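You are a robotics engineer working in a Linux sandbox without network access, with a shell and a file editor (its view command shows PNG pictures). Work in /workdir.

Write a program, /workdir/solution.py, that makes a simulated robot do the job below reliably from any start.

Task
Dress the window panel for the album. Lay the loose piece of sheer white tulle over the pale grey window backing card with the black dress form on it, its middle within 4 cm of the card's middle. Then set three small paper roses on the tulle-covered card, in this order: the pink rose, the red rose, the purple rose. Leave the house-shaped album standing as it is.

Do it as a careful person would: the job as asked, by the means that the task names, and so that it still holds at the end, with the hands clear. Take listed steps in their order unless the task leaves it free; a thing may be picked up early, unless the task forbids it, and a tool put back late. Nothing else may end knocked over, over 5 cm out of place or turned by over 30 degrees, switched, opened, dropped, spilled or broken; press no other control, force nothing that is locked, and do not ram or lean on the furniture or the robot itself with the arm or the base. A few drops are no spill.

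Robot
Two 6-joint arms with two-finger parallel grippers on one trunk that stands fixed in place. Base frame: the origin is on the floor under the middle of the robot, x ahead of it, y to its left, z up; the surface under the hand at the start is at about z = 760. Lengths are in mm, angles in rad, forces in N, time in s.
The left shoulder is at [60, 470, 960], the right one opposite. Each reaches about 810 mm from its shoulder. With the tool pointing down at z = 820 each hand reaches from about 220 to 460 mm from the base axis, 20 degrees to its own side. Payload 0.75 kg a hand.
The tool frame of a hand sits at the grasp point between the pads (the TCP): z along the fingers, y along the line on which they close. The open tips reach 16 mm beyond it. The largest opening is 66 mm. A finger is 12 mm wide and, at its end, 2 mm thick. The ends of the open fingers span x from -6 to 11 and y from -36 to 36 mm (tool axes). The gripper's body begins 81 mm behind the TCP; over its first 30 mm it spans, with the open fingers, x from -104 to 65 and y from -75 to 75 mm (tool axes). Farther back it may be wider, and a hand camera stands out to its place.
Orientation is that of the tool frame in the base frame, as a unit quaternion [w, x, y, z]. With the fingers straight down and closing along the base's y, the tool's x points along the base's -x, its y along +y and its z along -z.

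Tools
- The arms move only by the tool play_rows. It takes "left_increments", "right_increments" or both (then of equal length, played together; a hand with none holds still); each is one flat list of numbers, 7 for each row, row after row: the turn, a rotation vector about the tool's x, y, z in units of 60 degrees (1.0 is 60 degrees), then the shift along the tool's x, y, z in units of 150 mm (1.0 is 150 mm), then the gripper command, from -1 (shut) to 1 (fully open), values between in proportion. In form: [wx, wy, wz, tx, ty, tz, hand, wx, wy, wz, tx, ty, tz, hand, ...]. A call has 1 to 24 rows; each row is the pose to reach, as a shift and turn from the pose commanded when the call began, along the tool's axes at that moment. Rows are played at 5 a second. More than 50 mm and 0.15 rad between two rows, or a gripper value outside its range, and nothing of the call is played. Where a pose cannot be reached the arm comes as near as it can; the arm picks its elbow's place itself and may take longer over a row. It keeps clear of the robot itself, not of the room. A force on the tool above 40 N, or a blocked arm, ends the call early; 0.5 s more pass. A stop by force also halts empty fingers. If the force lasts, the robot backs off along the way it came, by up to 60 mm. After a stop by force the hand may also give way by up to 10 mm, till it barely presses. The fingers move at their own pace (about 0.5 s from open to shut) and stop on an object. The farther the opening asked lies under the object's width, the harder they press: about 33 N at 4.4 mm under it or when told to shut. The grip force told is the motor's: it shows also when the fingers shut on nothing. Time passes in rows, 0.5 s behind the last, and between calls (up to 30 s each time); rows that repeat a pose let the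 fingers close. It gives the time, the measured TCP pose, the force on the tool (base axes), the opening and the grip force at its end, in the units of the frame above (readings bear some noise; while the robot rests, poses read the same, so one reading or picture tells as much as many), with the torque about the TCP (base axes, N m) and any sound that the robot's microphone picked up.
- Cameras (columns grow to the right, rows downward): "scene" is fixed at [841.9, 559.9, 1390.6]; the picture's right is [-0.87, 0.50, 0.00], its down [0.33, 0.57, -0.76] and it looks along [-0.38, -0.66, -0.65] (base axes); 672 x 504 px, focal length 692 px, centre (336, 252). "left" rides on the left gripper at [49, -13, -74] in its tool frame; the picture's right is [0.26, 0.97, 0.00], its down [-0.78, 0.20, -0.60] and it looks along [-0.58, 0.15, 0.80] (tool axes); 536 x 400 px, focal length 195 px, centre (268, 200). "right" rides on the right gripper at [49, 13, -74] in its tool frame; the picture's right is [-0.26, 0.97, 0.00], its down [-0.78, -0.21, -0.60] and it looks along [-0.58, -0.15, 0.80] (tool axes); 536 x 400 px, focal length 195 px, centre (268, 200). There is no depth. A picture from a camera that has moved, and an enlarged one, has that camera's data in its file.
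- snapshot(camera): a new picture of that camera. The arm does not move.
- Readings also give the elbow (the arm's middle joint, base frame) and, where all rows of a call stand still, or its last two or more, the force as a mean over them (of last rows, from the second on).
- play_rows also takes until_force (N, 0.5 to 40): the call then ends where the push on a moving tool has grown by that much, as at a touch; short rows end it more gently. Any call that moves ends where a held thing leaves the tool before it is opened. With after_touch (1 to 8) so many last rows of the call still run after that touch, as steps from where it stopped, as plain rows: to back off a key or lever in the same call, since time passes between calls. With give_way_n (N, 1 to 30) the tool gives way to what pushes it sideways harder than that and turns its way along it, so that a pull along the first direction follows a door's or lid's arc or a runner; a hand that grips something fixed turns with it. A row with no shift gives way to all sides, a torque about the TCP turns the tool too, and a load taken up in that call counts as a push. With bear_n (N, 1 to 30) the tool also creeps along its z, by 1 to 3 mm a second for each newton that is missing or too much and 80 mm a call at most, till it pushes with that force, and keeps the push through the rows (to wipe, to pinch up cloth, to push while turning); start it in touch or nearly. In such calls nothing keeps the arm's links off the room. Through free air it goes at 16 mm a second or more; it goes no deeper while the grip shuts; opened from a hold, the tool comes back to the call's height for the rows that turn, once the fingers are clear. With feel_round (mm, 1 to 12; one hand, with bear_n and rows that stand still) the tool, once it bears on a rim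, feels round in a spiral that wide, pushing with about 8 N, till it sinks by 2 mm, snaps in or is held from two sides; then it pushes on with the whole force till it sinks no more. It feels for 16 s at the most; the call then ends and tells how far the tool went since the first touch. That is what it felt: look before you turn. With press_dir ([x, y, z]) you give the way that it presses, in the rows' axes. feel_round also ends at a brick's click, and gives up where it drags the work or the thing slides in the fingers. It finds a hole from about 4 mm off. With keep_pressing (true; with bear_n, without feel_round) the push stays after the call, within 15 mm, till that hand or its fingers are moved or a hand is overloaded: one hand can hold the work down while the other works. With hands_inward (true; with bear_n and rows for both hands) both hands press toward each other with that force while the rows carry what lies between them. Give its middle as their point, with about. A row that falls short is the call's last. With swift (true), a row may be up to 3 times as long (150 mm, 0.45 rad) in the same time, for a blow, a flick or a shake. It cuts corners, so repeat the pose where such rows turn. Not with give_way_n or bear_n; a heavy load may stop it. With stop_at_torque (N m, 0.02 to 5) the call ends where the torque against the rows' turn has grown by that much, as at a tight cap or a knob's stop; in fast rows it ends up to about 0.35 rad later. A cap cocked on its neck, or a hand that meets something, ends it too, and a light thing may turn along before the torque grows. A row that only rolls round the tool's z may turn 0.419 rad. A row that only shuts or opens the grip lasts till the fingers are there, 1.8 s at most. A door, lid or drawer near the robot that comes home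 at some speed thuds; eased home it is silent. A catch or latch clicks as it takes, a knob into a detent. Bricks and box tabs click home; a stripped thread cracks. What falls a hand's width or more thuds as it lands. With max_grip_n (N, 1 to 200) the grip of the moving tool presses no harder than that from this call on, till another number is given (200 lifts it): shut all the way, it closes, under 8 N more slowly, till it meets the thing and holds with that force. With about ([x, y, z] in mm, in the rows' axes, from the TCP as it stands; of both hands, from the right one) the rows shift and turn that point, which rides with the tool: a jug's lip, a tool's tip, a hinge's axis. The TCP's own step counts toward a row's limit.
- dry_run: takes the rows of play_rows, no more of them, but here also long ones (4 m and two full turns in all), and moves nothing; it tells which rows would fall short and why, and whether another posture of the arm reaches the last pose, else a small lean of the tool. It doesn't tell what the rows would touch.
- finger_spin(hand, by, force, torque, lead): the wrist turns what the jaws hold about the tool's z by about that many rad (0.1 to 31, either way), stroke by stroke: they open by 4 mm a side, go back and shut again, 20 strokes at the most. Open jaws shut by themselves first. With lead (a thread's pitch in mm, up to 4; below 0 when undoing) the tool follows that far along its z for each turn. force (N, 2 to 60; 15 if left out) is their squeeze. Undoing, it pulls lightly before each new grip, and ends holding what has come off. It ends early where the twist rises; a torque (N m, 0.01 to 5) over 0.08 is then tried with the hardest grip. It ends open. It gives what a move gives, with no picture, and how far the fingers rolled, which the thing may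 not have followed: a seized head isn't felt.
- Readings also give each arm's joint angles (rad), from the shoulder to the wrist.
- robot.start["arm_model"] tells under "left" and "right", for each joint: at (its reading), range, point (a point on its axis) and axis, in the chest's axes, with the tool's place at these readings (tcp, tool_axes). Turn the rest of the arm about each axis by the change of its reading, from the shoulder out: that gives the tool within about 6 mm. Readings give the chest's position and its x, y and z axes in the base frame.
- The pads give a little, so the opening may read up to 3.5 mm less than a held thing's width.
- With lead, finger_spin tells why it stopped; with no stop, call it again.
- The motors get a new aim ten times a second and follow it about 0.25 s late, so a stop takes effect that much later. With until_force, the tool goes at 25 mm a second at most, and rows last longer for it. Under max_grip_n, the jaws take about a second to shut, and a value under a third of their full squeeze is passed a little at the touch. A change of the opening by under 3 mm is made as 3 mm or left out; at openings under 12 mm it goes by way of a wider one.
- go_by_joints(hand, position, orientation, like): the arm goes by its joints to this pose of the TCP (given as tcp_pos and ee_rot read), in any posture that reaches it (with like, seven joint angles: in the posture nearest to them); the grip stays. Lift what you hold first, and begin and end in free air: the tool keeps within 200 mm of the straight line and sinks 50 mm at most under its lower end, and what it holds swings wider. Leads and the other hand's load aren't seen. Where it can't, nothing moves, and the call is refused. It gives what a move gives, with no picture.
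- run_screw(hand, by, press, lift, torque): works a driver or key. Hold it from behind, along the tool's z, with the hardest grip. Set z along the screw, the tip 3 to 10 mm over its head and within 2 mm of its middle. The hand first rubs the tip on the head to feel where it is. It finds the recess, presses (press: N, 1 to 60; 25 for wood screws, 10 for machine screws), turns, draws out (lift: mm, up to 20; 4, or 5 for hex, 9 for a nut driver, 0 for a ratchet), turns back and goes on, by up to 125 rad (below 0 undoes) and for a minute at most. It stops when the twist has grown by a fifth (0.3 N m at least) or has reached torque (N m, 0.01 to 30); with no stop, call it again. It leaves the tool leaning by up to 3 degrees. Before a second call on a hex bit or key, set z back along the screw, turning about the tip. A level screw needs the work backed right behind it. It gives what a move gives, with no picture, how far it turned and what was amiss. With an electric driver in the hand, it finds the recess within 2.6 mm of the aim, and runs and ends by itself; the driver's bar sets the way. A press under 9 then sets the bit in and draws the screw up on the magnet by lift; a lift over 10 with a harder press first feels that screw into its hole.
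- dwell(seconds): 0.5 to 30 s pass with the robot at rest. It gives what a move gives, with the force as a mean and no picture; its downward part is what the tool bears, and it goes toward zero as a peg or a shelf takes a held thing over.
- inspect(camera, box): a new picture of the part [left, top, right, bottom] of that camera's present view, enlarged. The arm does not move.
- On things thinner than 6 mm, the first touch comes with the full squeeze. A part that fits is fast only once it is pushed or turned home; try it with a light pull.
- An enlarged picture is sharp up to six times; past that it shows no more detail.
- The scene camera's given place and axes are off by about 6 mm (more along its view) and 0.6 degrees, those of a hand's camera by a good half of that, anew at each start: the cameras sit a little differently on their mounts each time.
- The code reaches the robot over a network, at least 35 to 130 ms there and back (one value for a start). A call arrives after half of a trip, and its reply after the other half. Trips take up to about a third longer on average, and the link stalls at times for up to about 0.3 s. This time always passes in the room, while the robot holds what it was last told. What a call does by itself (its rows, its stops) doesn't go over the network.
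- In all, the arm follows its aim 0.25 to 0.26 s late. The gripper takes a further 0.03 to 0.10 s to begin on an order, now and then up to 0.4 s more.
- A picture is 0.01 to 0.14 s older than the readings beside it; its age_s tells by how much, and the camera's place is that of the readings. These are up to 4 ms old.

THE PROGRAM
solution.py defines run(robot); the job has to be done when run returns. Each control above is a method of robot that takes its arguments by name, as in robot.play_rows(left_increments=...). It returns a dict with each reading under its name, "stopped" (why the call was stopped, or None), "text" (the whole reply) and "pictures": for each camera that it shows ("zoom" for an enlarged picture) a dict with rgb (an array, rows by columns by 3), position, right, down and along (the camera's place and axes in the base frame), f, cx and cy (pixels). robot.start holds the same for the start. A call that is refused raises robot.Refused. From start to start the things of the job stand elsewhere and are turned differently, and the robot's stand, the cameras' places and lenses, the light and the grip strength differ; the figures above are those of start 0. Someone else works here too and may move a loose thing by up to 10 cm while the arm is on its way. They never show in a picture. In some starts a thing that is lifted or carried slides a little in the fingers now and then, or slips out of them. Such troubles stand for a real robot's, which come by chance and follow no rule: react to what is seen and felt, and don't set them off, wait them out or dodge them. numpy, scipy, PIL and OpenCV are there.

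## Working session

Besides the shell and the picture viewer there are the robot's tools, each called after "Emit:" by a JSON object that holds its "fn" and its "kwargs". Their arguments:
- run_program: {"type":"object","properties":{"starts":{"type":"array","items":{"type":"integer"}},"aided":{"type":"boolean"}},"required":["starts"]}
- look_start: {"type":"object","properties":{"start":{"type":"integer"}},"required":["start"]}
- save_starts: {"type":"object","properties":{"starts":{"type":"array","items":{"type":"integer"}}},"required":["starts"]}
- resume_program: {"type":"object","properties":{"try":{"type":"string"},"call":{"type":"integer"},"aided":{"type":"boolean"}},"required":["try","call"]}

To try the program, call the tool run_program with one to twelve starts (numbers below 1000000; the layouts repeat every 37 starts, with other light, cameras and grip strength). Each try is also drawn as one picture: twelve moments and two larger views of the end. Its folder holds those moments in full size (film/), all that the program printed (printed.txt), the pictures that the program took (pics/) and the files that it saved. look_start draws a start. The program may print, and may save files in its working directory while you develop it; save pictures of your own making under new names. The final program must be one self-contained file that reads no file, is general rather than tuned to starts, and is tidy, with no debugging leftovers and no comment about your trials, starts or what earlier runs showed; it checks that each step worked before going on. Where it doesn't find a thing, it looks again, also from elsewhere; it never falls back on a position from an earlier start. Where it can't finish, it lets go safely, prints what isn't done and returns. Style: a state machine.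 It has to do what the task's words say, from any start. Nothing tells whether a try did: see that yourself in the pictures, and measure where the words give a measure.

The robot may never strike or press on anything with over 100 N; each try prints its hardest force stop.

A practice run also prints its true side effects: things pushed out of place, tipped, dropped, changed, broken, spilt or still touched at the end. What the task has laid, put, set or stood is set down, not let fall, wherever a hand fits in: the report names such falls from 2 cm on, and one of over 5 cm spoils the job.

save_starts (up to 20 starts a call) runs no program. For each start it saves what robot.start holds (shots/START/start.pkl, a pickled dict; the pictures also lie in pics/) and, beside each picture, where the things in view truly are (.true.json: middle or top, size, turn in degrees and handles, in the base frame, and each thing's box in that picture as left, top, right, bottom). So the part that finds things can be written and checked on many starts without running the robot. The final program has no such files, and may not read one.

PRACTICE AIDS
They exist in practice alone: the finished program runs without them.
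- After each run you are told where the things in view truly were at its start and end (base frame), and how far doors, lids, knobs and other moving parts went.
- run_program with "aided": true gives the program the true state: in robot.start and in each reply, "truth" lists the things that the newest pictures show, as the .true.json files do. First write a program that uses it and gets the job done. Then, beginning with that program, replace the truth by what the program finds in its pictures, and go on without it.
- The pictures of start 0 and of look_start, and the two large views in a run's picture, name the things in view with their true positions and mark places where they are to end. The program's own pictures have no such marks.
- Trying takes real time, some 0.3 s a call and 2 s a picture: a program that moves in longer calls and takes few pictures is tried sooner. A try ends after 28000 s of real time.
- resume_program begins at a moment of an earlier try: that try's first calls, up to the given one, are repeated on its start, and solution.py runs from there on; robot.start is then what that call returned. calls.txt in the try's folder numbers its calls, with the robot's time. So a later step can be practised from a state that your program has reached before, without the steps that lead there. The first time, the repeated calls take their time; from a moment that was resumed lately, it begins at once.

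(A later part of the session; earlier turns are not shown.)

```bash
cd /workdir; wc -l src/*; cat src/j_job.py
```

```text
  132 src/a_head.py
   74 src/b_card.py
   86 src/c_match.py
   80 src/d_rose.py
   71 src/e_tulle.py
   45 src/f_kin.py
  148 src/g_arm.py
  156 src/h_eyes.py
  107 src/i_plan.py
  461 src/j_job.py
 1360 total


# ---------------------------------------------------------------- the job

TABLE_MIDDLE = np.array([450.0, 0.0])
LONGEST_REACH = 750.0
ROSE_RANGE = 520.0
LOOK_Z = TABLE_Z + 150
WORK_LEAN = np.radians(27)
PINCHES = [(12, -44, 16), (12, -44, 20), (12, -44, 24), (12, -40, 30), (16, 0, 34), (12, 0, 42)]
TULLE_MATCH = 0.45
TULLE_HELD = 1.1
TULLE_TOLERANCE = 26.0
ROSE_OPENING = 38.0
ROSE_GRIP = 8.0
ROSE_PITCH = 29.0
MOST_VISITS = 10
STEPS = ["lay the tulle"] + ["set the %s rose" % colour for colour in ROSE_ORDER]


class Unfinished(Exception):
    """The job can't go on."""


class Job:
    """The state machine. Each state is a method that returns the next state, or None when all is done."""

    def __init__(self, robot):
        self.robot = robot
        self.arms = [Arm(robot, side) for side in ("left", "right")]
        self.arm = self.eyes = self.planner = None
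        self.lookouts = []
        self.panorama = []
        self.card = self.approach = self.overlook = self.bare = None
        self.tulle = self.transfer = self.crease = None
        self.not_tulle = []
        self.empty_pinches = 0
        self.tulle_is_laid = False
        self.roses = {}
        self.homes = {}
        self.colour = None
        self.going_home = False
        self.steps_done = 0
        self.visits = Counter()

    def run(self):
        state = self.clear_the_view
        try:
            while state is not None:
                self.visits[state, self.steps_done] += 1
                note("STATE", state.__name__)
                if self.visits[state, self.steps_done] > MOST_VISITS:
                    raise Unfinished("the step '%s' keeps failing" % state.__name__.replace("_", " "))
                state = state()
        except (Unfinished, self.robot.Refused) as reason:
            print("Not done: %s (%s)." % (", ".join(STEPS[self.steps_done:]), reason))
        self.withdraw()

    def withdraw(self):
        """Set down whatever is still held, and take the hand away."""
        if self.arm is None:
            return
        if self.arm.asked_opening == 0:
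            self.arm.lower(self.arm.stance.at(CARD_Z + 5), CARD_Z)
            self.arm.grip(ROSE_OPENING)
        self.planner.travel(Stance(self.arm.linkage.shoulder[:2] + [270, 0], CLEAR_Z, 0.0, 0.0))

    # ---- looking

    def look_at(self, spot, height=LOOK_Z, heading=None, lean=0.0):
        """A hand picture of the spot, as a list that is empty where the hand can't get there."""
        stance = self.planner.viewpoint(spot, height, self.arm.outward(spot) if heading is None else heading, lean)
        return self.look_from(stance) if stance else []

    def look_from(self, stance):
        if not self.planner.travel(stance):
            return []
        if self.arm.asked_opening < FULL_OPENING:
            self.arm.grip(FULL_OPENING)
        return [self.eyes.hand()]

    def zoom_at(self, spot, radius):
        return [self.eyes.zoom(spot, radius)] if self.eyes.scene_is_tied else []

    def pan(self, spot):
        """Hand pictures from high above, turning from left to right."""
        shoulder, outward = self.arm.linkage.shoulder[:2], self.arm.outward(spot)
        place = shoulder + np.clip(norm(spot - shoulder) - 150, 340, 440) * toward(outward)
        return [view for swing in np.radians([75, 45, 15, -15, -45, -75])
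                for view in self.look_from(Stance(place, CLEAR_Z, outward + swing, np.radians(20)))]

    def view_card(self):
        """Pictures of the card, always from the same stance so that they can be compared. Notes where it lies."""
        stance, spot = self.overlook
        views = self.look_from(stance) or self.look_from(stance)
        if not views:
            raise Unfinished("the hand can't get to look at the card")
        views += self.zoom_at(spot, 150)
        seen = [find_card(view, self.card.middle, 120, self.card.angle + np.radians(np.arange(-60, 61, 10))) for view in views]
        note("  card", seen)
        self.card = next((card for card in seen if card.score > CARD_MATCH), self.card)
        return Glance(views, self.card)

    def surface_at(self, place):
        return CARD_Z + 1 if depth_inside(place, self.card, CARD_SIZE) > -5 else TABLE_Z

    # ---- getting ready

    def clear_the_view(self):
        for arm in self.arms:
            rest(arm)
        scene = View(self.robot.snapshot(camera="scene")["pictures"]["scene"])
        card = find_card(scene, TABLE_MIDDLE, 600)
        self.card = card if card.score > CARD_MATCH else None
        roses = colours_by_table([blossom for blossom in find_blossoms(scene, TABLE_MIDDLE, 620)
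                                  if min(arm.distance(blossom.place) for arm in self.arms) < LONGEST_REACH])
        places = [rose.place for rose in roses.values()] + [self.card.middle if self.card else TABLE_MIDDLE]
        note("  first", card, places)
        for arm in sorted(self.arms, key=lambda arm: sum(arm.distance(place) for place in places)):
            self.lookouts += [(arm, places[-1]), (arm, arm.linkage.shoulder[:2] + [400, 0])]
        return self.look_around

    def look_around(self):
        if not self.lookouts:
            raise Unfinished("the card wasn't found")
        if self.arm is not None:
            rest(self.arm)
        self.arm, spot = self.lookouts.pop(0)
        self.eyes, self.planner = Eyes(self.robot, self.arm), Planner(self.arm)
        self.panorama = self.pan(spot)
        views = self.look_at(spot, CLEAR_Z)
        for view in views + self.panorama:
            self.card = find_card(view, spot, 300)
            if self.card.score > CARD_MATCH and self.arm.distance(self.card.middle) < LONGEST_REACH:
                return self.calibrate
        return self.look_around

    def calibrate(self):
        high_views = self.panorama[2:4] + self.look_at(self.card.middle, CLEAR_Z)
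        for view in self.panorama:
            self.eyes.tie_by_fingertips(view)
        for view in high_views + [self.eyes.zoom(self.card.middle, 190)]:
            self.card = self.eyes.tie_by_card(view, self.card)
        self.map_tall_things()
        for height, swing, lean in ((140, 0, 10), (110, 40, 15), (100, -40, 20), (85, 0, 35)):
            for view in self.look_at(self.card.middle, TABLE_Z + height, self.approach + np.radians(swing), np.radians(lean)):
                self.eyes.tie_by_fingertips(view)
                self.card = self.eyes.tie_by_card(view, self.card)
        agreeing = self.eyes.tie_by_texture(self.card.middle)
        note("cal", agreeing, len(self.eyes.card_sightings), len(self.eyes.tip_sightings), self.eyes.scene_is_tied, np.degrees(self.eyes.errors[:6]), self.eyes.errors[9:12])
        if agreeing < 50:
            return self.look_around
        self.map_tall_things()
        stance = self.planner.viewpoint(self.card.middle, LOOK_Z, self.approach, 0.0)
        if stance is None:
            return self.look_around
        self.overlook = stance, self.card.middle
        self.bare = self.view_card()
        return self.search_tulle

    def map_tall_things(self):
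        """Note what stands on the table, and the side from which the card is best reached."""
        views = [self.eyes.correct(view) for view in self.panorama]
        self.planner.avoid([raised_points(first, second) for first, second in zip(views, views[1:])])
        outward = self.arm.outward(self.card.middle)
        stances = [Stance(self.card.middle, CARD_Z, outward + swing, lean)
                   for swing in np.radians(np.arange(-120, 121, 10)) for lean in WORK_LEAN + np.radians([0, 10, 20])]
        self.approach = min(stances, key=lambda stance: self.planner.cost(stance) + 0.5 * (stance.heading - outward) ** 2
                            + 10 * (stance.lean - WORK_LEAN) ** 2).heading
        note("  tall", self.planner.tall_things.n, "approach", np.degrees(self.approach))

    # ---- the tulle

    def search_tulle(self):
        if self.tulle is not None:
            self.panorama = self.pan(self.card.middle)
        views = self.panorama + [self.eyes.scene()]
        grid = Grid(self.card.middle, 380, 2.0)
        possible = (self.arm.distance(grid.xy) < LONGEST_REACH) & (grid.xy[..., 0] > STAND_CORNER[0])
        for place in self.not_tulle:
            possible &= norm(grid.xy - place) > 30
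        self.tulle = fit_tulle(outline_evidence(views, grid, self.card), grid, lambda angle: 1.0 - possible)
        note("  tulle?", self.tulle)
        return self.locate_tulle

    def locate_tulle(self):
        expected = self.tulle.middle
        grid = Grid(expected, 190, 1.5)
        from_card = norm(expected - self.card.middle)
        evidence = 0.0
        if from_card < 135:
            evidence += change_evidence(self.bare, self.view_card(), grid) * (norm(grid.xy - self.bare.card.middle) < 115)
        if from_card > 70:
            evidence += outline_evidence(self.look_at(expected) + self.zoom_at(expected, 150), grid, self.card)
        seen = refit_tulle(evidence, grid, self.tulle)
        note("  tulle", seen, "expected", expected, "off card", norm(seen.middle - self.card.middle))
        if seen.score < TULLE_MATCH:
            self.not_tulle.append(expected)
            return self.search_tulle
        self.tulle = seen
        self.tulle_is_laid = norm(seen.middle - self.card.middle) < TULLE_TOLERANCE
        if not self.tulle_is_laid:
            return self.pinch_tulle
        return self.choose_step if self.roses else self.sort_roses

    def plan_tulle(self, grip_point):
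        """The stances that pinch a lengthwise fold at this point of the tulle, and lay it square on the card."""
        twist = wrap(2 * (self.card.angle - self.tulle.angle)) / 2
        angle = self.card.angle - twist
        offset = plane_turn(angle) @ grip_point
        plans = []
        for heading in angle + np.radians([-90, 90]):
            takes = [(30 * (lean - WORK_LEAN) ** 2, Stance(self.tulle.middle + offset, TABLE_Z, heading, lean))
                     for lean in np.radians(np.arange(7, 46, 4))]
            lays = [(4 * skew ** 2, Stance(self.card.middle + plane_turn(twist + skew) @ offset, CARD_Z, heading + twist + skew, lean))
                    for lean in np.radians(np.arange(7, 48, 4)) for skew in np.radians(np.arange(-90, 91, 10))]
            pair = self.planner.best_pair(takes, lays, lambda take, lay: 30 * (take.lean - lay.lean) ** 2)
            if pair:
                plans.append((sum(map(self.planner.cost, pair)) + 4 * (pair[1].heading - heading - twist) ** 2, pair))
        if not plans:
            raise Unfinished("the tulle is out of reach")
        return min(plans, key=lambda plan: plan[0])[1]

    def pinch_tulle(self):
        *grip_point, opening = PINCHES[self.empty_pinches % len(PINCHES)]
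        take, lay = self.plan_tulle(grip_point)
        self.arm.grip(opening)
        if not self.planner.travel(take.at(TABLE_Z + 24)):
            return self.locate_tulle
        if norm(self.tulle.middle - self.card.middle) > 130:
            grid = Grid(self.tulle.middle, 190, 2.0)
            evidence = outline_evidence([self.eyes.hand()] + self.zoom_at(self.tulle.middle, 150), grid, self.card)
            seen = refit_tulle(evidence, grid, self.tulle)
            note("  still", seen)
            if norm(seen.middle - self.tulle.middle) > 8:
                self.tulle = seen if seen.score > TULLE_MATCH else self.tulle
                return self.locate_tulle
        self.transfer = take, lay
        self.arm.lower(take.at(TABLE_Z - 8), self.surface_at(take.place))
        self.arm.grip(0)
        note("  pinch", self.arm.opening, self.arm.stance.height)
        if self.arm.move(take.at(CARRY_Z), pace=8) and self.arm.opening > TULLE_HELD:
            return self.lay_tulle
        self.empty_pinches += 1
        self.release_tulle(take)
        return self.locate_tulle

    def lay_tulle(self):
        take, lay = self.transfer
        carried = self.arm.move(lay.at(CARRY_Z), pace=12)
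        self.release_tulle(lay if carried else self.arm.stance)
        hand = self.arm.stance
        twist = hand.heading - take.heading
        self.tulle = Sheet(hand.place + plane_turn(twist) @ (self.tulle.middle - take.place), self.tulle.angle + twist, 0.0)
        self.crease = self.card.angle
        return self.locate_tulle

    def release_tulle(self, stance):
        surface = self.surface_at(stance.place)
        self.arm.lower(stance.at(surface + 3), surface)
        self.arm.grip(30)
        self.arm.move(stance.at(TABLE_Z + 60), pace=10)

    # ---- the roses

    @property
    def rose(self):
        return self.roses[self.colour]

    @property
    def other_roses(self):
        return [rose for colour, rose in self.roses.items() if colour != self.colour]

    def note_rose(self, colour, place):
        self.roses[colour] = self.roses[colour]._replace(place=place)

    def recognise(self, colour, blossoms, leeway):
        """The blossom that is this rose: the one on its known place, else the nearest one of its shade, else None."""
        rose = self.roses[colour]
        blossoms = sorted(blossoms, key=lambda blossom: norm(blossom.place - rose.place))
        if blossoms and norm(blossoms[0].place - rose.place) < leeway:
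            return blossoms[0]
        others = [other for other in self.roses.values() if other is not rose]
        for blossom in blossoms:
            unlike = abs(blossom.warmth - rose.warmth)
            if unlike < 0.6 and all(norm(blossom.place - other.place) > 12 and unlike < abs(blossom.warmth - other.warmth) + 0.1
                                    for other in others):
                return blossom
        return None

    def scan_for_roses(self, glimpses, likely):
        """Look at the glimpses, then all over the table from the likely place outward. Yield what each picture confirms."""
        raster = self.card.middle + np.array([(x, y) for x in (-180, 20, 220) for y in (-400, -200, 0, 200, 400)])
        settled = []
        for spot in [glimpse.place for glimpse in glimpses] + sorted(raster, key=lambda spot: norm(spot - likely)):
            if self.arm.distance(spot) > LONGEST_REACH or any(norm(spot - place) < 14 for place in settled):
                continue
            for swing in (0.0, 0.6):
                views = self.look_at(spot, CLEAR_Z, self.arm.outward(spot) + swing, swing / 2)
                seen = [blossom for view in views for blossom in find_blossoms(view, spot, 220)]
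                sure, unsure = [], []
                for blossom in seen:
                    (sure if any(confirms(blossom, glimpse) for glimpse in glimpses) else unsure).append(blossom)
                note("  rose?", spot, [b[:4] for b in sure[:4]], [b[:2] for b in unsure[:2]])
                yield sure
                glimpses = glimpses + seen
                settled += [blossom.place for blossom in sure if norm(blossom.place - spot) < 100]
                if not unsure or unsure[0].strength < CLEAR_BLOSSOM:
                    break
                spot = unsure[0].place

    def sort_roses(self):
        views = self.panorama + [self.eyes.scene()]
        glimpses = distinct(blossom for view in views for blossom in find_blossoms(view, self.card.middle, ROSE_RANGE))
        found = []
        blind_spot = self.panorama[0].position[:2]
        for blossoms in self.scan_for_roses(glimpses[:6], blind_spot):
            found = distinct(found + blossoms)
            self.roses = colours_by_rank([blossom for blossom in found if blossom.strength > CLEAR_BLOSSOM])
            if self.roses:
                return self.choose_step
        self.roses = colours_by_rank(found) or colours_by_table(found)
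        return self.choose_step

    def find_rose(self):
        glimpses = find_blossoms(self.eyes.scene(), self.card.middle, ROSE_RANGE)
        for blossoms in self.scan_for_roses([self.rose] + glimpses[:4], self.rose.place):
            seen = self.recognise(self.colour, blossoms, 12)
            if seen:
                self.note_rose(self.colour, seen.place)
                return self.choose_step
        raise Unfinished("the %s rose is lost" % self.colour)

    def on_panel(self, rose):
        return depth_inside(rose.place, self.card, CARD_SIZE) > 8 and depth_inside(rose.place, self.tulle, TULLE_SIZE) > 4

    def by_panel(self, rose):
        return max(depth_inside(rose.place, self.card, CARD_SIZE), depth_inside(rose.place, self.tulle, TULLE_SIZE)) > -12

    def choose_step(self):
        """Go on with the first step that doesn't hold. Roses on the panel before their turn go back to where they lay."""
        holds = [self.tulle_is_laid] + [colour in self.roses and self.on_panel(self.roses[colour]) for colour in ROSE_ORDER]
        if all(holds):
            return None
        self.steps_done = holds.index(False)
        early = [colour for colour in ROSE_ORDER[self.steps_done:] if colour in self.homes and self.by_panel(self.roses[colour])]
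        if not early and not self.tulle_is_laid:
            return self.locate_tulle
        self.going_home = bool(early)
        self.colour = early[-1] if early else ROSE_ORDER[self.steps_done - 1]
        if self.colour not in self.roses:
            raise Unfinished("the %s rose wasn't found" % self.colour)
        return self.pick_rose

    def rose_spot(self):
        """The roses stand in a row clear of the crease, which begins on the side away from the dress form."""
        across = toward(self.tulle.angle)
        across *= -1 if self.crease is not None and across @ toward(self.crease) < 0 else 1
        along = plane_turn(np.pi / 2) @ across
        along *= 1 if along @ toward(self.card.angle + np.pi / 2) > 0 else -1
        middle = (2 * self.card.middle + self.tulle.middle) / 3
        spots = [middle + aside * across + step * ROSE_PITCH * along for aside in (-16, 8) for step in (1, 0, -0.2, -1, -1.2)]
        return max(spots, key=lambda spot: min([ROSE_WIDTH + 4] + [norm(spot - rose.place) for rose in self.other_roses]))

    def plan_rose(self):
        def round_rose(place, height, heading, lean):
            return Stance(place + 7 * np.sin(lean) * toward(heading), height, heading, lean)

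        def crowding(stance):
            fingers = stance.place + np.outer([-1, 1], toward(stance.heading + np.pi / 2)) * (ROSE_OPENING / 2 + 2)
            return sum((max(0, 21 - norm(fingers - other.place).min()) / 3) ** 2 for other in self.other_roses)

        leans = np.radians(np.arange(7, 48, 4))
        takes = [round_rose(self.rose.place, self.surface_at(self.rose.place) + 1, heading, lean)
                 for heading in np.radians(np.arange(0, 360, 15)) for lean in leans]
        spot = self.homes[self.colour] if self.going_home else self.rose_spot()
        approach = self.arm.outward(spot) if self.going_home else self.approach
        puts = [round_rose(spot, self.surface_at(spot), approach + swing, lean)
                for swing in np.radians(np.arange(-30, 31, 10)) for lean in leans[2:]]
        pair = self.planner.best_pair(
            [(crowding(take), take) for take in takes],
            [(crowding(put) + 3 * (put.heading - approach) ** 2 + 20 * (put.lean - WORK_LEAN) ** 2, put) for put in puts],
            lambda take, put: 20 * (take.lean - put.lean) ** 2 + 0.1 * wrap(take.heading - put.heading) ** 2)
        if pair is None:
            raise Unfinished("the %s rose is out of reach" % self.colour)
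        return pair

    def pick_rose(self):
        take, put = self.plan_rose()
        self.arm.grip(ROSE_OPENING)
        for height, tolerance in ((70, 20), (22, 5)):
            if not self.planner.travel(take.at(take.height + height)):
                return self.find_rose
            expected = self.rose.place
            seen = self.recognise(self.colour, find_blossoms(self.eyes.hand(), expected, 130, self.surface_at(expected)), 12)
            note("  rose", height, expected, seen and seen[:4])
            if not seen:
                return self.find_rose
            self.note_rose(self.colour, seen.place)
            if norm(seen.place - expected) > tolerance:
                return self.pick_rose
            take = take._replace(place=take.place + seen.place - expected)
        self.transfer = take, put
        self.homes.setdefault(self.colour, self.rose.place)
        if self.arm.lower(take, take.height - 1):
            self.close_on_rose()
        if self.arm.move(take.at(CARRY_Z), pace=8) and self.holds_rose():
            return self.set_rose
        return self.pick_rose

    def close_on_rose(self):
        """Shut gently; where the fingertips rub on the table, ease them off it."""
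        for _ in range(5):
            self.arm.grip(0, ROSE_GRIP)
            note("  grip", self.arm.opening, self.arm.stance.height)
            if self.arm.opening < ROSE_WIDTH + 1.5:
                return
            self.arm.ease(2.0)

    def holds_rose(self):
        return ROSE_WIDTH - 14 < self.arm.opening < ROSE_WIDTH + 3

    def set_rose(self):
        """The rose is let go just over the springy tulle, which can jump away if it is pressed."""
        take, put = self.transfer
        gap = (1 if self.going_home else 8) + 11 * abs(np.sin(put.lean - take.lean))
        arrived = self.arm.move(put.at(CARRY_Z), pace=18) and self.holds_rose()
        if self.holds_rose():
            self.arm.lower((put if arrived else self.arm.stance).at(put.height + gap), put.height)
        note("  release", self.arm.opening, self.arm.stance.height, peek())
        self.note_rose(self.colour, self.arm.stance.place)
        self.arm.grip(ROSE_WIDTH + 9)
        self.arm.move(self.arm.stance.at(TABLE_Z + 55), pace=8)
        return self.check_panel if arrived or self.by_panel(self.rose) else self.find_rose

    def check_panel(self):
        """See where the tulle and the roses on it lie now."""
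        glance = self.view_card()
        sightings = [find_blossoms(view, self.card.middle, 170, CARD_Z + 1) for view in glance.views]
        missing = []
        for colour in [colour for colour, rose in self.roses.items() if self.by_panel(rose)]:
            seen = next(filter(None, (self.recognise(colour, blossoms, 13) for blossoms in sightings)), None)
            note("  check", self.roses[colour].place, seen and seen[:4])
            if seen:
                self.note_rose(colour, seen.place)
            else:
                missing.append(colour)
        grid = Grid(self.card.middle, 115, 1.5)
        free_of_roses = np.all([norm(grid.xy - rose.place) > ROSE_WIDTH for rose in self.roses.values()], axis=0)
        tulle = refit_tulle(change_evidence(self.bare, glance, grid) * free_of_roses, grid, self.tulle)
        note("  tulle", tulle, "off card", norm(tulle.middle - self.card.middle))
        self.tulle = tulle if tulle.score > 0 else self.tulle
        self.tulle_is_laid = tulle.score > 0 and norm(tulle.middle - self.card.middle) < TULLE_TOLERANCE + 8
        if missing:
            self.colour = missing[0]
            return self.find_rose
        return self.choose_step


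def run(robot):
    Job(robot).run()
```

```bash
cd /workdir; cat src/a_head.py src/b_card.py src/c_match.py src/d_rose.py src/e_tulle.py
```

```text
"""Dress the window panel: lay the tulle over the card, then set the pink, red and purple roses on it."""
from collections import Counter, namedtuple
from copy import copy
from itertools import combinations

import cv2
import numpy as np
from scipy.spatial import cKDTree
from scipy.spatial.transform import Rotation

TABLE_Z = 760.0
CARD_Z = TABLE_Z + 3.0
CARD_SIZE = np.array([92.0, 116.0])
TULLE_SIZE = np.array([82.0, 108.0])
ROSE_WIDTH = 20.5
ROSE_Z = 5.5
ROSE_ORDER = ("pink", "red", "purple")
FULL_OPENING = 66.0


# ---------------------------------------------------------------- geometry

def turn(vector):
    return Rotation.from_rotvec(vector).as_matrix()


def turn_vector(matrix):
    return Rotation.from_matrix(matrix).as_rotvec()


def plane_turn(angle):
    return np.array([[np.cos(angle), -np.sin(angle)], [np.sin(angle), np.cos(angle)]])


def wrap(angle):
    return (angle + np.pi) % (2 * np.pi) - np.pi


def norm(vectors):
    return np.linalg.norm(vectors, axis=-1)


def toward(angle):
    return np.array([np.cos(angle), np.sin(angle)])


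def bearing(origin, target):
    return np.arctan2(target[1] - origin[1], target[0] - origin[0])


def at_height(xy, z):
    xy = np.asarray(xy, float)[..., :2]
    return np.concatenate([xy, np.full(xy.shape[:-1] + (1,), float(z))], axis=-1)


def tool_axes(heading, lean):
    """Fingers pointing down and leaning toward the heading, with a level closing line."""
    return turn([0, 0, heading]) @ turn([0, -lean, 0]) @ np.diag([-1.0, 1.0, -1.0])


def blur(image, sigma):
    return cv2.GaussianBlur(np.float32(image), (0, 0), sigma)


def masked_blur(image, mask, sigma):
    weight = np.float32(mask)
    total = np.maximum(blur(weight, sigma), 1e-4)
    if image.ndim == 3:
        weight, total = weight[..., None], total[..., None]
    return blur(image * weight, sigma) / total


def disc(radius):
    size = 2 * int(round(radius)) + 1
    return cv2.getStructuringElement(cv2.MORPH_ELLIPSE, (size, size))


def grow(mask, radius):
    return cv2.dilate(np.uint8(mask), disc(radius)) > 0


class Grid:
    """A square raster on the table: rows run along the base's x, columns along its y."""

    def __init__(self, centre, half, step):
        self.step = step
        self.size = 2 * int(round(half / step)) + 1
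        self.origin = np.asarray(centre, float)[:2] - step * (self.size // 2)
        self.xy = self.place(np.moveaxis(np.indices((self.size, self.size)), 0, -1))

    def place(self, cell):
        return self.origin + self.step * np.asarray(cell, float)

    def cell(self, xy):
        return (np.asarray(xy, float)[..., :2] - self.origin) / self.step


class View:
    """A picture with its camera. `hidden` marks the pixels that show the robot itself."""

    def __init__(self, picture):
        self.rgb = np.ascontiguousarray(picture["rgb"])
        self.position = np.array(picture["position"], float)
        axes = np.array([picture["right"], picture["down"], picture["along"]], float).T
        self.axes = Rotation.from_matrix(axes).as_matrix()
        self.focal = float(picture["f"])
        self.centre = np.array([picture["cx"], picture["cy"]], float) - 0.5
        self.hidden = np.zeros(self.rgb.shape[:2], bool)

    def project(self, points, pose=None):
        position, axes = pose or (self.position, self.axes)
        local = (np.asarray(points, float) - position) @ axes
        return self.centre + self.focal * local[..., :2] / np.maximum(local[..., 2:], 1e-2)

    def rays(self, pixels, axes=None):
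        local = at_height((np.asarray(pixels, float) - self.centre) / self.focal, 1.0)
        return local @ (self.axes if axes is None else axes).T

    def ground(self, pixels, z, pose=None):
        position, axes = pose or (self.position, self.axes)
        rays = self.rays(pixels, axes)
        return position + rays * (z - position[2]) / np.minimum(rays[..., 2:], -1e-3)

    def from_above(self, grid, z):
        """The picture redrawn on the grid: colours, where they are valid, and mm per pixel."""
        pixels = np.float32(np.clip(self.project(at_height(grid.xy, z)), -1e4, 1e4))
        along_x, along_y = (np.gradient(pixels, axis=axis) / grid.step for axis in (0, 1))
        area = np.abs(along_x[..., 0] * along_y[..., 1] - along_x[..., 1] * along_y[..., 0])
        coarseness = np.maximum(norm(along_x), norm(along_y)) / np.maximum(area, 1e-6)
        colours = cv2.remap(blur(self.rgb, 0.6), pixels, None, cv2.INTER_LINEAR)
        valid = cv2.remap(np.uint8(~self.hidden) * 255, pixels, None, cv2.INTER_LINEAR) == 255
        return colours, valid, coarseness


# ---------------------------------------------------------------- finding the card

CARD_MATCH = 0.86
FORM_OFFSET = -22.7
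FORM_PROFILE = [(46, 1.1), (37, 1.3), (31, 12.5), (28, 13.5), (22, 10), (15, 7), (10, 8), (3, 12.5),
                (-5, 14), (-8, 14), (-8.1, 2.2), (-33, 2.2), (-33.1, 5), (-35, 5)]

Sheet = namedtuple("Sheet", "middle angle score")


def depth_inside(places, sheet, size):
    """How far places lie inside the edge of a rectangular sheet; below zero they are outside."""
    return (size / 2 - np.abs((places - sheet.middle) @ plane_turn(sheet.angle))).min(axis=-1)


def ink_on(colours, step):
    """How much darker than the paper round it each place is."""
    grey = colours.mean(axis=2)
    paper = cv2.morphologyEx(grey, cv2.MORPH_CLOSE, disc(20 / step))
    return (paper - grey) / (paper + 20)


def drawn(outline, angle, half, step):
    """A filled outline (mm), turned by the angle, on a raster of the given half size."""
    size = 2 * int(half / step) + 1
    cells = np.asarray(outline, float) @ plane_turn(angle).T / step + size // 2
    canvas = np.zeros((3 * size, 3 * size), np.float32)
    cv2.fillPoly(canvas, [np.int32(np.round((3 * cells[:, ::-1] + 1) * 16))], 1.0, shift=4)
    return cv2.resize(canvas, (size, size), interpolation=cv2.INTER_AREA)


def rectangle(size):
    return np.array([[1, 1], [1, -1], [-1, -1], [-1, 1]]) * np.asarray(size) / 2


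def correlate(image, kernel):
    return cv2.filter2D(np.float32(image), -1, np.float32(kernel), borderType=cv2.BORDER_CONSTANT)


def masked_match(image, valid, pattern, window, noise, least_seen):
    """Normalised correlation with the pattern, over the valid part of its window."""
    weight = np.float32(valid)
    count = np.maximum(correlate(weight, window), 1.0)
    mean_image = correlate(weight * image, window) / count
    mean_pattern = correlate(weight, window * pattern) / count
    cross = correlate(weight * image, window * pattern) / count - mean_image * mean_pattern
    spread_image = np.maximum(correlate(weight * image ** 2, window) / count - mean_image ** 2, 0)
    spread_pattern = np.maximum(correlate(weight, window * pattern ** 2) / count - mean_pattern ** 2, 1e-4)
    score = cross / np.sqrt((spread_image + noise ** 2) * spread_pattern)
    seen = np.minimum(count / window.sum(), correlate(weight, window * pattern) / (window * pattern).sum())
    return np.where(seen > least_seen, score, 0.0)


def find_card(view, near, reach, angles=np.radians(np.arange(0, 360, 10))):
    """Middle, angle and match score of the card, found by the dress form printed on it."""
    form = [(u, FORM_OFFSET + v) for u, v in FORM_PROFILE]
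    form += [(u, FORM_OFFSET - v) for u, v in reversed(FORM_PROFILE)]
    surround = rectangle([88, 66]) + [0, FORM_OFFSET + 4]
    best = Sheet(np.asarray(near, float)[:2], 0.0, 0.0)
    for step, half in ((3.0, reach + 80), (1.0, 110)):
        grid = Grid(best.middle, half, step)
        colours, valid, _ = view.from_above(grid, CARD_Z)
        ink = blur(ink_on(colours, step), 1.0)
        best = best._replace(score=0.0)
        for angle in angles:
            pattern = blur(drawn(form, angle, 75, step), 1.0)
            score = masked_match(ink, valid, pattern, drawn(surround, angle, 75, step), 0.06, 0.55)
            cell = np.unravel_index(score.argmax(), score.shape)
            if score[cell] > best.score:
                best = Sheet(grid.place(cell), wrap(angle), float(score[cell]))
        angles = best.angle + np.radians(np.add.outer([0, 180], np.arange(-7.5, 8, 1.5))).ravel()
    return best


# ---------------------------------------------------------------- matching two views of the table

def table_texture(view, grid, sigma):
    colours, valid, coarseness = view.from_above(grid, TABLE_Z + 1)
    valid &= coarseness < 2.5 * sigma
    shade = np.log(colours.mean(axis=2) + 25)
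    cells = sigma / grid.step
    return masked_blur(shade, valid, cells) - masked_blur(shade, valid, 4 * cells), valid


def common_spots(first, second, grid, reach):
    """Where two textures show the same spots of the table, searched within the reach (mm)."""
    (texture_a, valid_a), (texture_b, valid_b) = first, second
    texture_b = np.float32(texture_b * valid_b)
    half, span = int(15 / grid.step), int(np.ceil(reach / grid.step))
    usable = cv2.erode(np.uint8(valid_a & valid_b), np.ones((2 * half + 1,) * 2, np.uint8)) > 0
    edge = half + span
    cells_a, cells_b = [], []
    for row in range(edge, grid.size - edge, half):
        for col in range(edge, grid.size - edge, half):
            patch = texture_a[row - half:row + half + 1, col - half:col + half + 1]
            if not usable[row, col] or patch.std() < 0.003:
                continue
            area = texture_b[row - edge:row + edge + 1, col - edge:col + edge + 1]
            score = cv2.matchTemplate(area, patch, cv2.TM_CCOEFF_NORMED)
            i, j = np.unravel_index(score.argmax(), score.shape)
            if score[i, j] < 0.7 or not (0 < i < 2 * span and 0 < j < 2 * span):
                continue
            peak = score[i - 1:i + 2, j - 1:j + 2]
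            slope = np.array([peak[2, 1] - peak[0, 1], peak[1, 2] - peak[1, 0]]) / 2
            skew = (peak[0, 2] + peak[2, 0] - peak[0, 0] - peak[2, 2]) / 4
            bend = np.array([[2 * peak[1, 1] - peak[0, 1] - peak[2, 1], skew],
                             [skew, 2 * peak[1, 1] - peak[1, 0] - peak[1, 2]]])
            weak, strong = np.linalg.eigvalsh(bend)
            if weak > 0.15 * strong:
                cells_a.append((row, col))
                cells_b.append((row + i - span, col + j - span) + np.linalg.solve(bend, slope))
    return [at_height(grid.place(np.reshape(cells, (-1, 2))), TABLE_Z + 1) for cells in (cells_a, cells_b)]


def robust_fit(misfit, guess, spread):
    """Parameters with a zero-mean prior that make the misfit small, where outliers count little."""
    scaled = guess / spread
    for _ in range(6):
        error = misfit(scaled * spread)
        slopes = np.array([misfit((scaled + 1e-3 * unit) * spread) - error for unit in np.eye(len(spread))]) / 1e-3
        weighted = slopes / (1 + (error / 2) ** 2)
        scaled = scaled - np.linalg.solve(weighted @ slopes.T + np.eye(len(spread)), weighted @ error + scaled)
    return scaled * spread


def likeness(first, second):
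    """The local correlation of two pictures, at the best of some small shifts."""
    first, second = (np.float32(grey) - blur(grey, 4) for grey in (first, second))
    shifted = (np.roll(second, (rows, cols), (0, 1)) for rows in range(-2, 3) for cols in range(-2, 3))
    return np.max([blur(first * other, 4) / np.sqrt(blur(first ** 2, 4) * blur(other ** 2, 4) + 1e-3) for other in shifted], axis=0)


def raised_points(first, second):
    """Points that stand well above the table, triangulated from two nearby views."""
    pixels = np.moveaxis(np.indices(first.hidden.shape)[::-1], 0, -1)
    same_on_table = np.float32(second.project(first.ground(pixels, TABLE_Z)))
    greys = [np.uint8(16 * np.sqrt(blur(view.rgb.mean(axis=2), 0.7))) for view in (first, second)]
    greys[1] = cv2.remap(greys[1], same_on_table, None, cv2.INTER_LINEAR, borderMode=cv2.BORDER_REPLICATE)
    blocked = grow(first.hidden | (cv2.remap(np.uint8(~second.hidden), same_on_table, None, cv2.INTER_NEAREST) == 0), 6)
    corners = cv2.goodFeaturesToTrack(greys[0], 900, 0.003, 3, mask=np.uint8(~blocked & (likeness(*greys) < 0.8)))
    if corners is None:
        return np.zeros((0, 3))
    moved = cv2.calcOpticalFlowPyrLK(greys[0], greys[1], corners, None, winSize=(13, 13), maxLevel=2)[0]
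    back = cv2.calcOpticalFlowPyrLK(greys[1], greys[0], moved, None, winSize=(13, 13), maxLevel=2)[0]
    rays_a = first.rays(corners[:, 0])
    rays_b = first.ground(moved[:, 0], TABLE_Z) - second.position
    across, baseline = np.cross(rays_a, rays_b), second.position - first.position
    depth = (np.cross(baseline, rays_b) * across).sum(axis=1) / np.maximum(norm(across) ** 2, 1e-9)
    gap = np.abs(across @ baseline) / np.maximum(norm(across), 1e-9)
    points = first.position + depth[:, None] * rays_a
    sound = (norm(back - corners)[:, 0] < 0.5) & (gap * first.focal < 0.8 * depth) & (depth < 550)
    return points[sound & (points[:, 2] > TABLE_Z + 45) & (points[:, 2] < first.position[2] - 90)]


def without_strays(points):
    if len(points) == 0:
        return points
    return points[cKDTree(points).query_ball_point(points, 25, return_length=True) >= 5]


# ---------------------------------------------------------------- finding the roses

CLEAR_BLOSSOM = 0.2

Blossom = namedtuple("Blossom", "place strength warmth ground_warmth seen_from")


def tints(colours):
    """How magenta and how warm colours are, whatever their brightness."""
    red, green, blue = np.moveaxis(np.log(colours + 10.0), -1, 0)
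    return (red + blue) / 2 - green, red - blue


def find_blossoms(view, near, reach, surface=TABLE_Z):
    """Rose-sized spots that are more magenta than the table round them, the strongest first."""
    grid = Grid(near, reach + 25, 2.0)
    colours, valid, _ = view.from_above(grid, surface + ROSE_Z)
    magenta = tints(masked_blur(colours, valid, 1.0))[0]
    middle = masked_blur(magenta, valid, 2.0)
    contrast = np.float32((middle - masked_blur(magenta, valid, 7.0)) * valid)
    peaks = (contrast > 0.04) & (contrast == cv2.dilate(contrast, disc(6))) & (norm(grid.xy - near[:2]) < reach)
    return distinct(filter(None, (measure_blossom(view, place, surface) for place in grid.xy[peaks])))


def distinct(sightings):
    """The clearest sighting of each blossom, the strongest first."""
    blossoms = []
    for blossom in sorted(sightings, key=lambda blossom: -blossom.strength):
        if all(norm(blossom.place - other.place) > 14 for other in blossoms):
            blossoms.append(blossom)
    return blossoms


def measure_blossom(view, place, surface):
    grid = Grid(place, 34, 0.8)
    colours, valid, coarseness = view.from_above(grid, surface + ROSE_Z)
    magenta, warmth = tints(masked_blur(colours, valid, 1.5))
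    sight = at_height(place, surface) - view.position
    along = sight[:2] / max(norm(sight[:2]), 1e-6)
    smear = min(2.5 * norm(sight[:2]) / abs(sight[2]), 8.0)
    for _ in range(5):
        offset = grid.xy - place
        radius = norm(offset - np.clip(offset @ along, -smear, smear)[..., None] * along)
        heart, rim = (radius < 6) & valid, (radius > 15) & (radius < 21) & valid
        if heart.sum() < 0.6 * (radius < 6).sum() or rim.sum() < 200:
            return None
        ground, busy_ground = np.percentile(magenta[rim], [40, 72])
        body = np.clip((magenta - ground) / max(magenta[heart].mean() - ground, 1e-3) * 4 - 1, 0, 1)
        body *= valid & (radius < 13)
        place = place + (offset * body[..., None]).sum(axis=(0, 1)) / max(body.sum(), 1.0)
    strength = magenta[heart].mean() - busy_ground
    if strength < 0.1 or body.sum() * grid.step ** 2 < 150:
        return None
    return Blossom(place, strength, tints(colours[heart].mean(axis=0))[1], np.median(warmth[rim]), view.position)


def confirms(blossom, other):
    """Only what lies on the table shows on the same spot of it when seen from two different places."""
    baseline = norm(blossom.seen_from - other.seen_from)
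    return baseline > 50 and norm(blossom.place - other.place) < 6 + 0.03 * baseline


def colours_by_rank(blossoms):
    """Of the three roses the purple one looks coolest and the red one warmest. Empty unless three clearly differ."""
    for trio in combinations(blossoms[:4], 3):
        trio = sorted(trio, key=lambda blossom: blossom.warmth)
        if (np.diff([blossom.warmth for blossom in trio]) > [0.18, 0.28]).all():
            return dict(zip(("purple", "pink", "red"), trio))
    return {}


def colours_by_table(blossoms):
    """Less sure: beside the wood the red rose looks warmer, the purple one cooler and the pink one alike."""
    def colour(blossom):
        difference = blossom.warmth - blossom.ground_warmth
        return "red" if difference > 0.33 else "pink" if difference > -0.65 * blossom.strength else "purple"

    return {colour(blossom): blossom for blossom in sorted(blossoms, key=lambda blossom: blossom.strength)}


# ---------------------------------------------------------------- finding the tulle

WHITE_OUT = 228.0

Glance = namedtuple("Glance", "views card")


def outline_evidence(views, grid, card):
    """On the bare table the tulle shows as a cooler patch. Summed over a patch, this gives how well its edge shows."""
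    slopes, count = np.zeros(grid.xy.shape), np.zeros(grid.xy.shape[:2])
    for view in views:
        colours, valid, coarseness = view.from_above(grid, TABLE_Z + 2)
        valid &= blur(colours.max(axis=2), 1.0) > 30
        usable = ~grow(~valid, 4 / grid.step) & (coarseness < 6) & (depth_inside(grid.xy, card, CARD_SIZE) < -12)
        slope = np.dstack(np.gradient(masked_blur(tints(colours)[1], valid, 2.5 / grid.step), grid.step))
        slopes = slopes + slope * (usable * norm(slope) / (norm(slope) ** 2 + 0.008 ** 2))[..., None]
        count = count + usable
    slopes = slopes / np.maximum(count, 1)[..., None]
    spread = np.gradient(slopes[..., 0], axis=0) + np.gradient(slopes[..., 1], axis=1)
    return spread * grid.step / (2 * TULLE_SIZE.sum())


def relit(before, now, sample):
    """The earlier colours in the present light: each level changes as most of its kind in the sample did."""
    channels = []
    for old, new in zip(np.moveaxis(before, -1, 0), np.moveaxis(now, -1, 0)):
        kinds = [(level, sample & (np.abs(old - level) < 4)) for level in range(60, 256, 4)]
        shifts = [(0, 0.0)] + [(level, np.median((new - old)[kind])) for level, kind in kinds if kind.mean() > 0.012]
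        channels.append(old + np.interp(old, *zip(*shifts)))
    return np.float32(np.minimum(np.dstack(channels), 255))


def change_evidence(before, after, grid):
    """On the mat and the card the tulle shows only as a slight change from when they were bare. Above zero where it does."""
    on_card = depth_inside(grid.xy, after.card, CARD_SIZE) > -3
    comparable = on_card | (depth_inside(grid.xy, before.card, CARD_SIZE) < -3)
    source = copy(grid)
    carried = before.card.middle + (grid.xy - after.card.middle) @ plane_turn(after.card.angle - before.card.angle)
    source.xy = np.where(on_card[..., None], carried, grid.xy)
    votes, count = 0.0, 0.0
    for bare_view, view in zip(before.views, after.views):
        bare, bare_valid, _ = bare_view.from_above(source, CARD_Z)
        now, valid, _ = view.from_above(grid, CARD_Z)
        bare, now = cv2.medianBlur(bare, 5), cv2.medianBlur(now, 5)
        valid = ~grow(~(valid & bare_valid), 2) & comparable
        form = on_card & (ink_on(bare, grid.step) > 0.4)
        telling = valid & (bare[..., 2] < WHITE_OUT)
        change = np.abs(cv2.medianBlur(now - relit(bare, now, valid & ~on_card), 5)).max(axis=2)
        votes = votes + telling * np.where(form, np.clip(1.5 * change - 16, -3, 6), np.clip(change / 2 - 1.5, -0.3, 0.7))
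        count = count + telling
    return np.where(count > 0, votes / np.maximum(count, 1), 0.2 * on_card) * grid.step ** 2 / (0.5 * TULLE_SIZE.prod())


def fit_tulle(evidence, grid, doubt):
    """The tulle-sized rectangle that takes in the most evidence, less the doubt(angle) about each place."""
    best, most = None, -np.inf
    for angle in np.radians(np.arange(-90, 90, 5)):
        score = correlate(evidence, blur(drawn(rectangle(TULLE_SIZE), angle, 80, grid.step), 2.0 / grid.step))
        merit = score - doubt(angle)
        cell = np.unravel_index(merit.argmax(), merit.shape)
        if merit[cell] > most:
            best, most = Sheet(grid.place(cell), angle, float(score[cell])), merit[cell]
    return best


def refit_tulle(evidence, grid, expected):
    """Where the evidence leaves it open, the tulle is taken to lie as expected."""
    moved = 0.15 * np.tanh(norm(grid.xy - expected.middle) / 30)
    return fit_tulle(evidence, grid, lambda angle: moved + 0.15 * np.sin(angle - expected.angle) ** 2)
```

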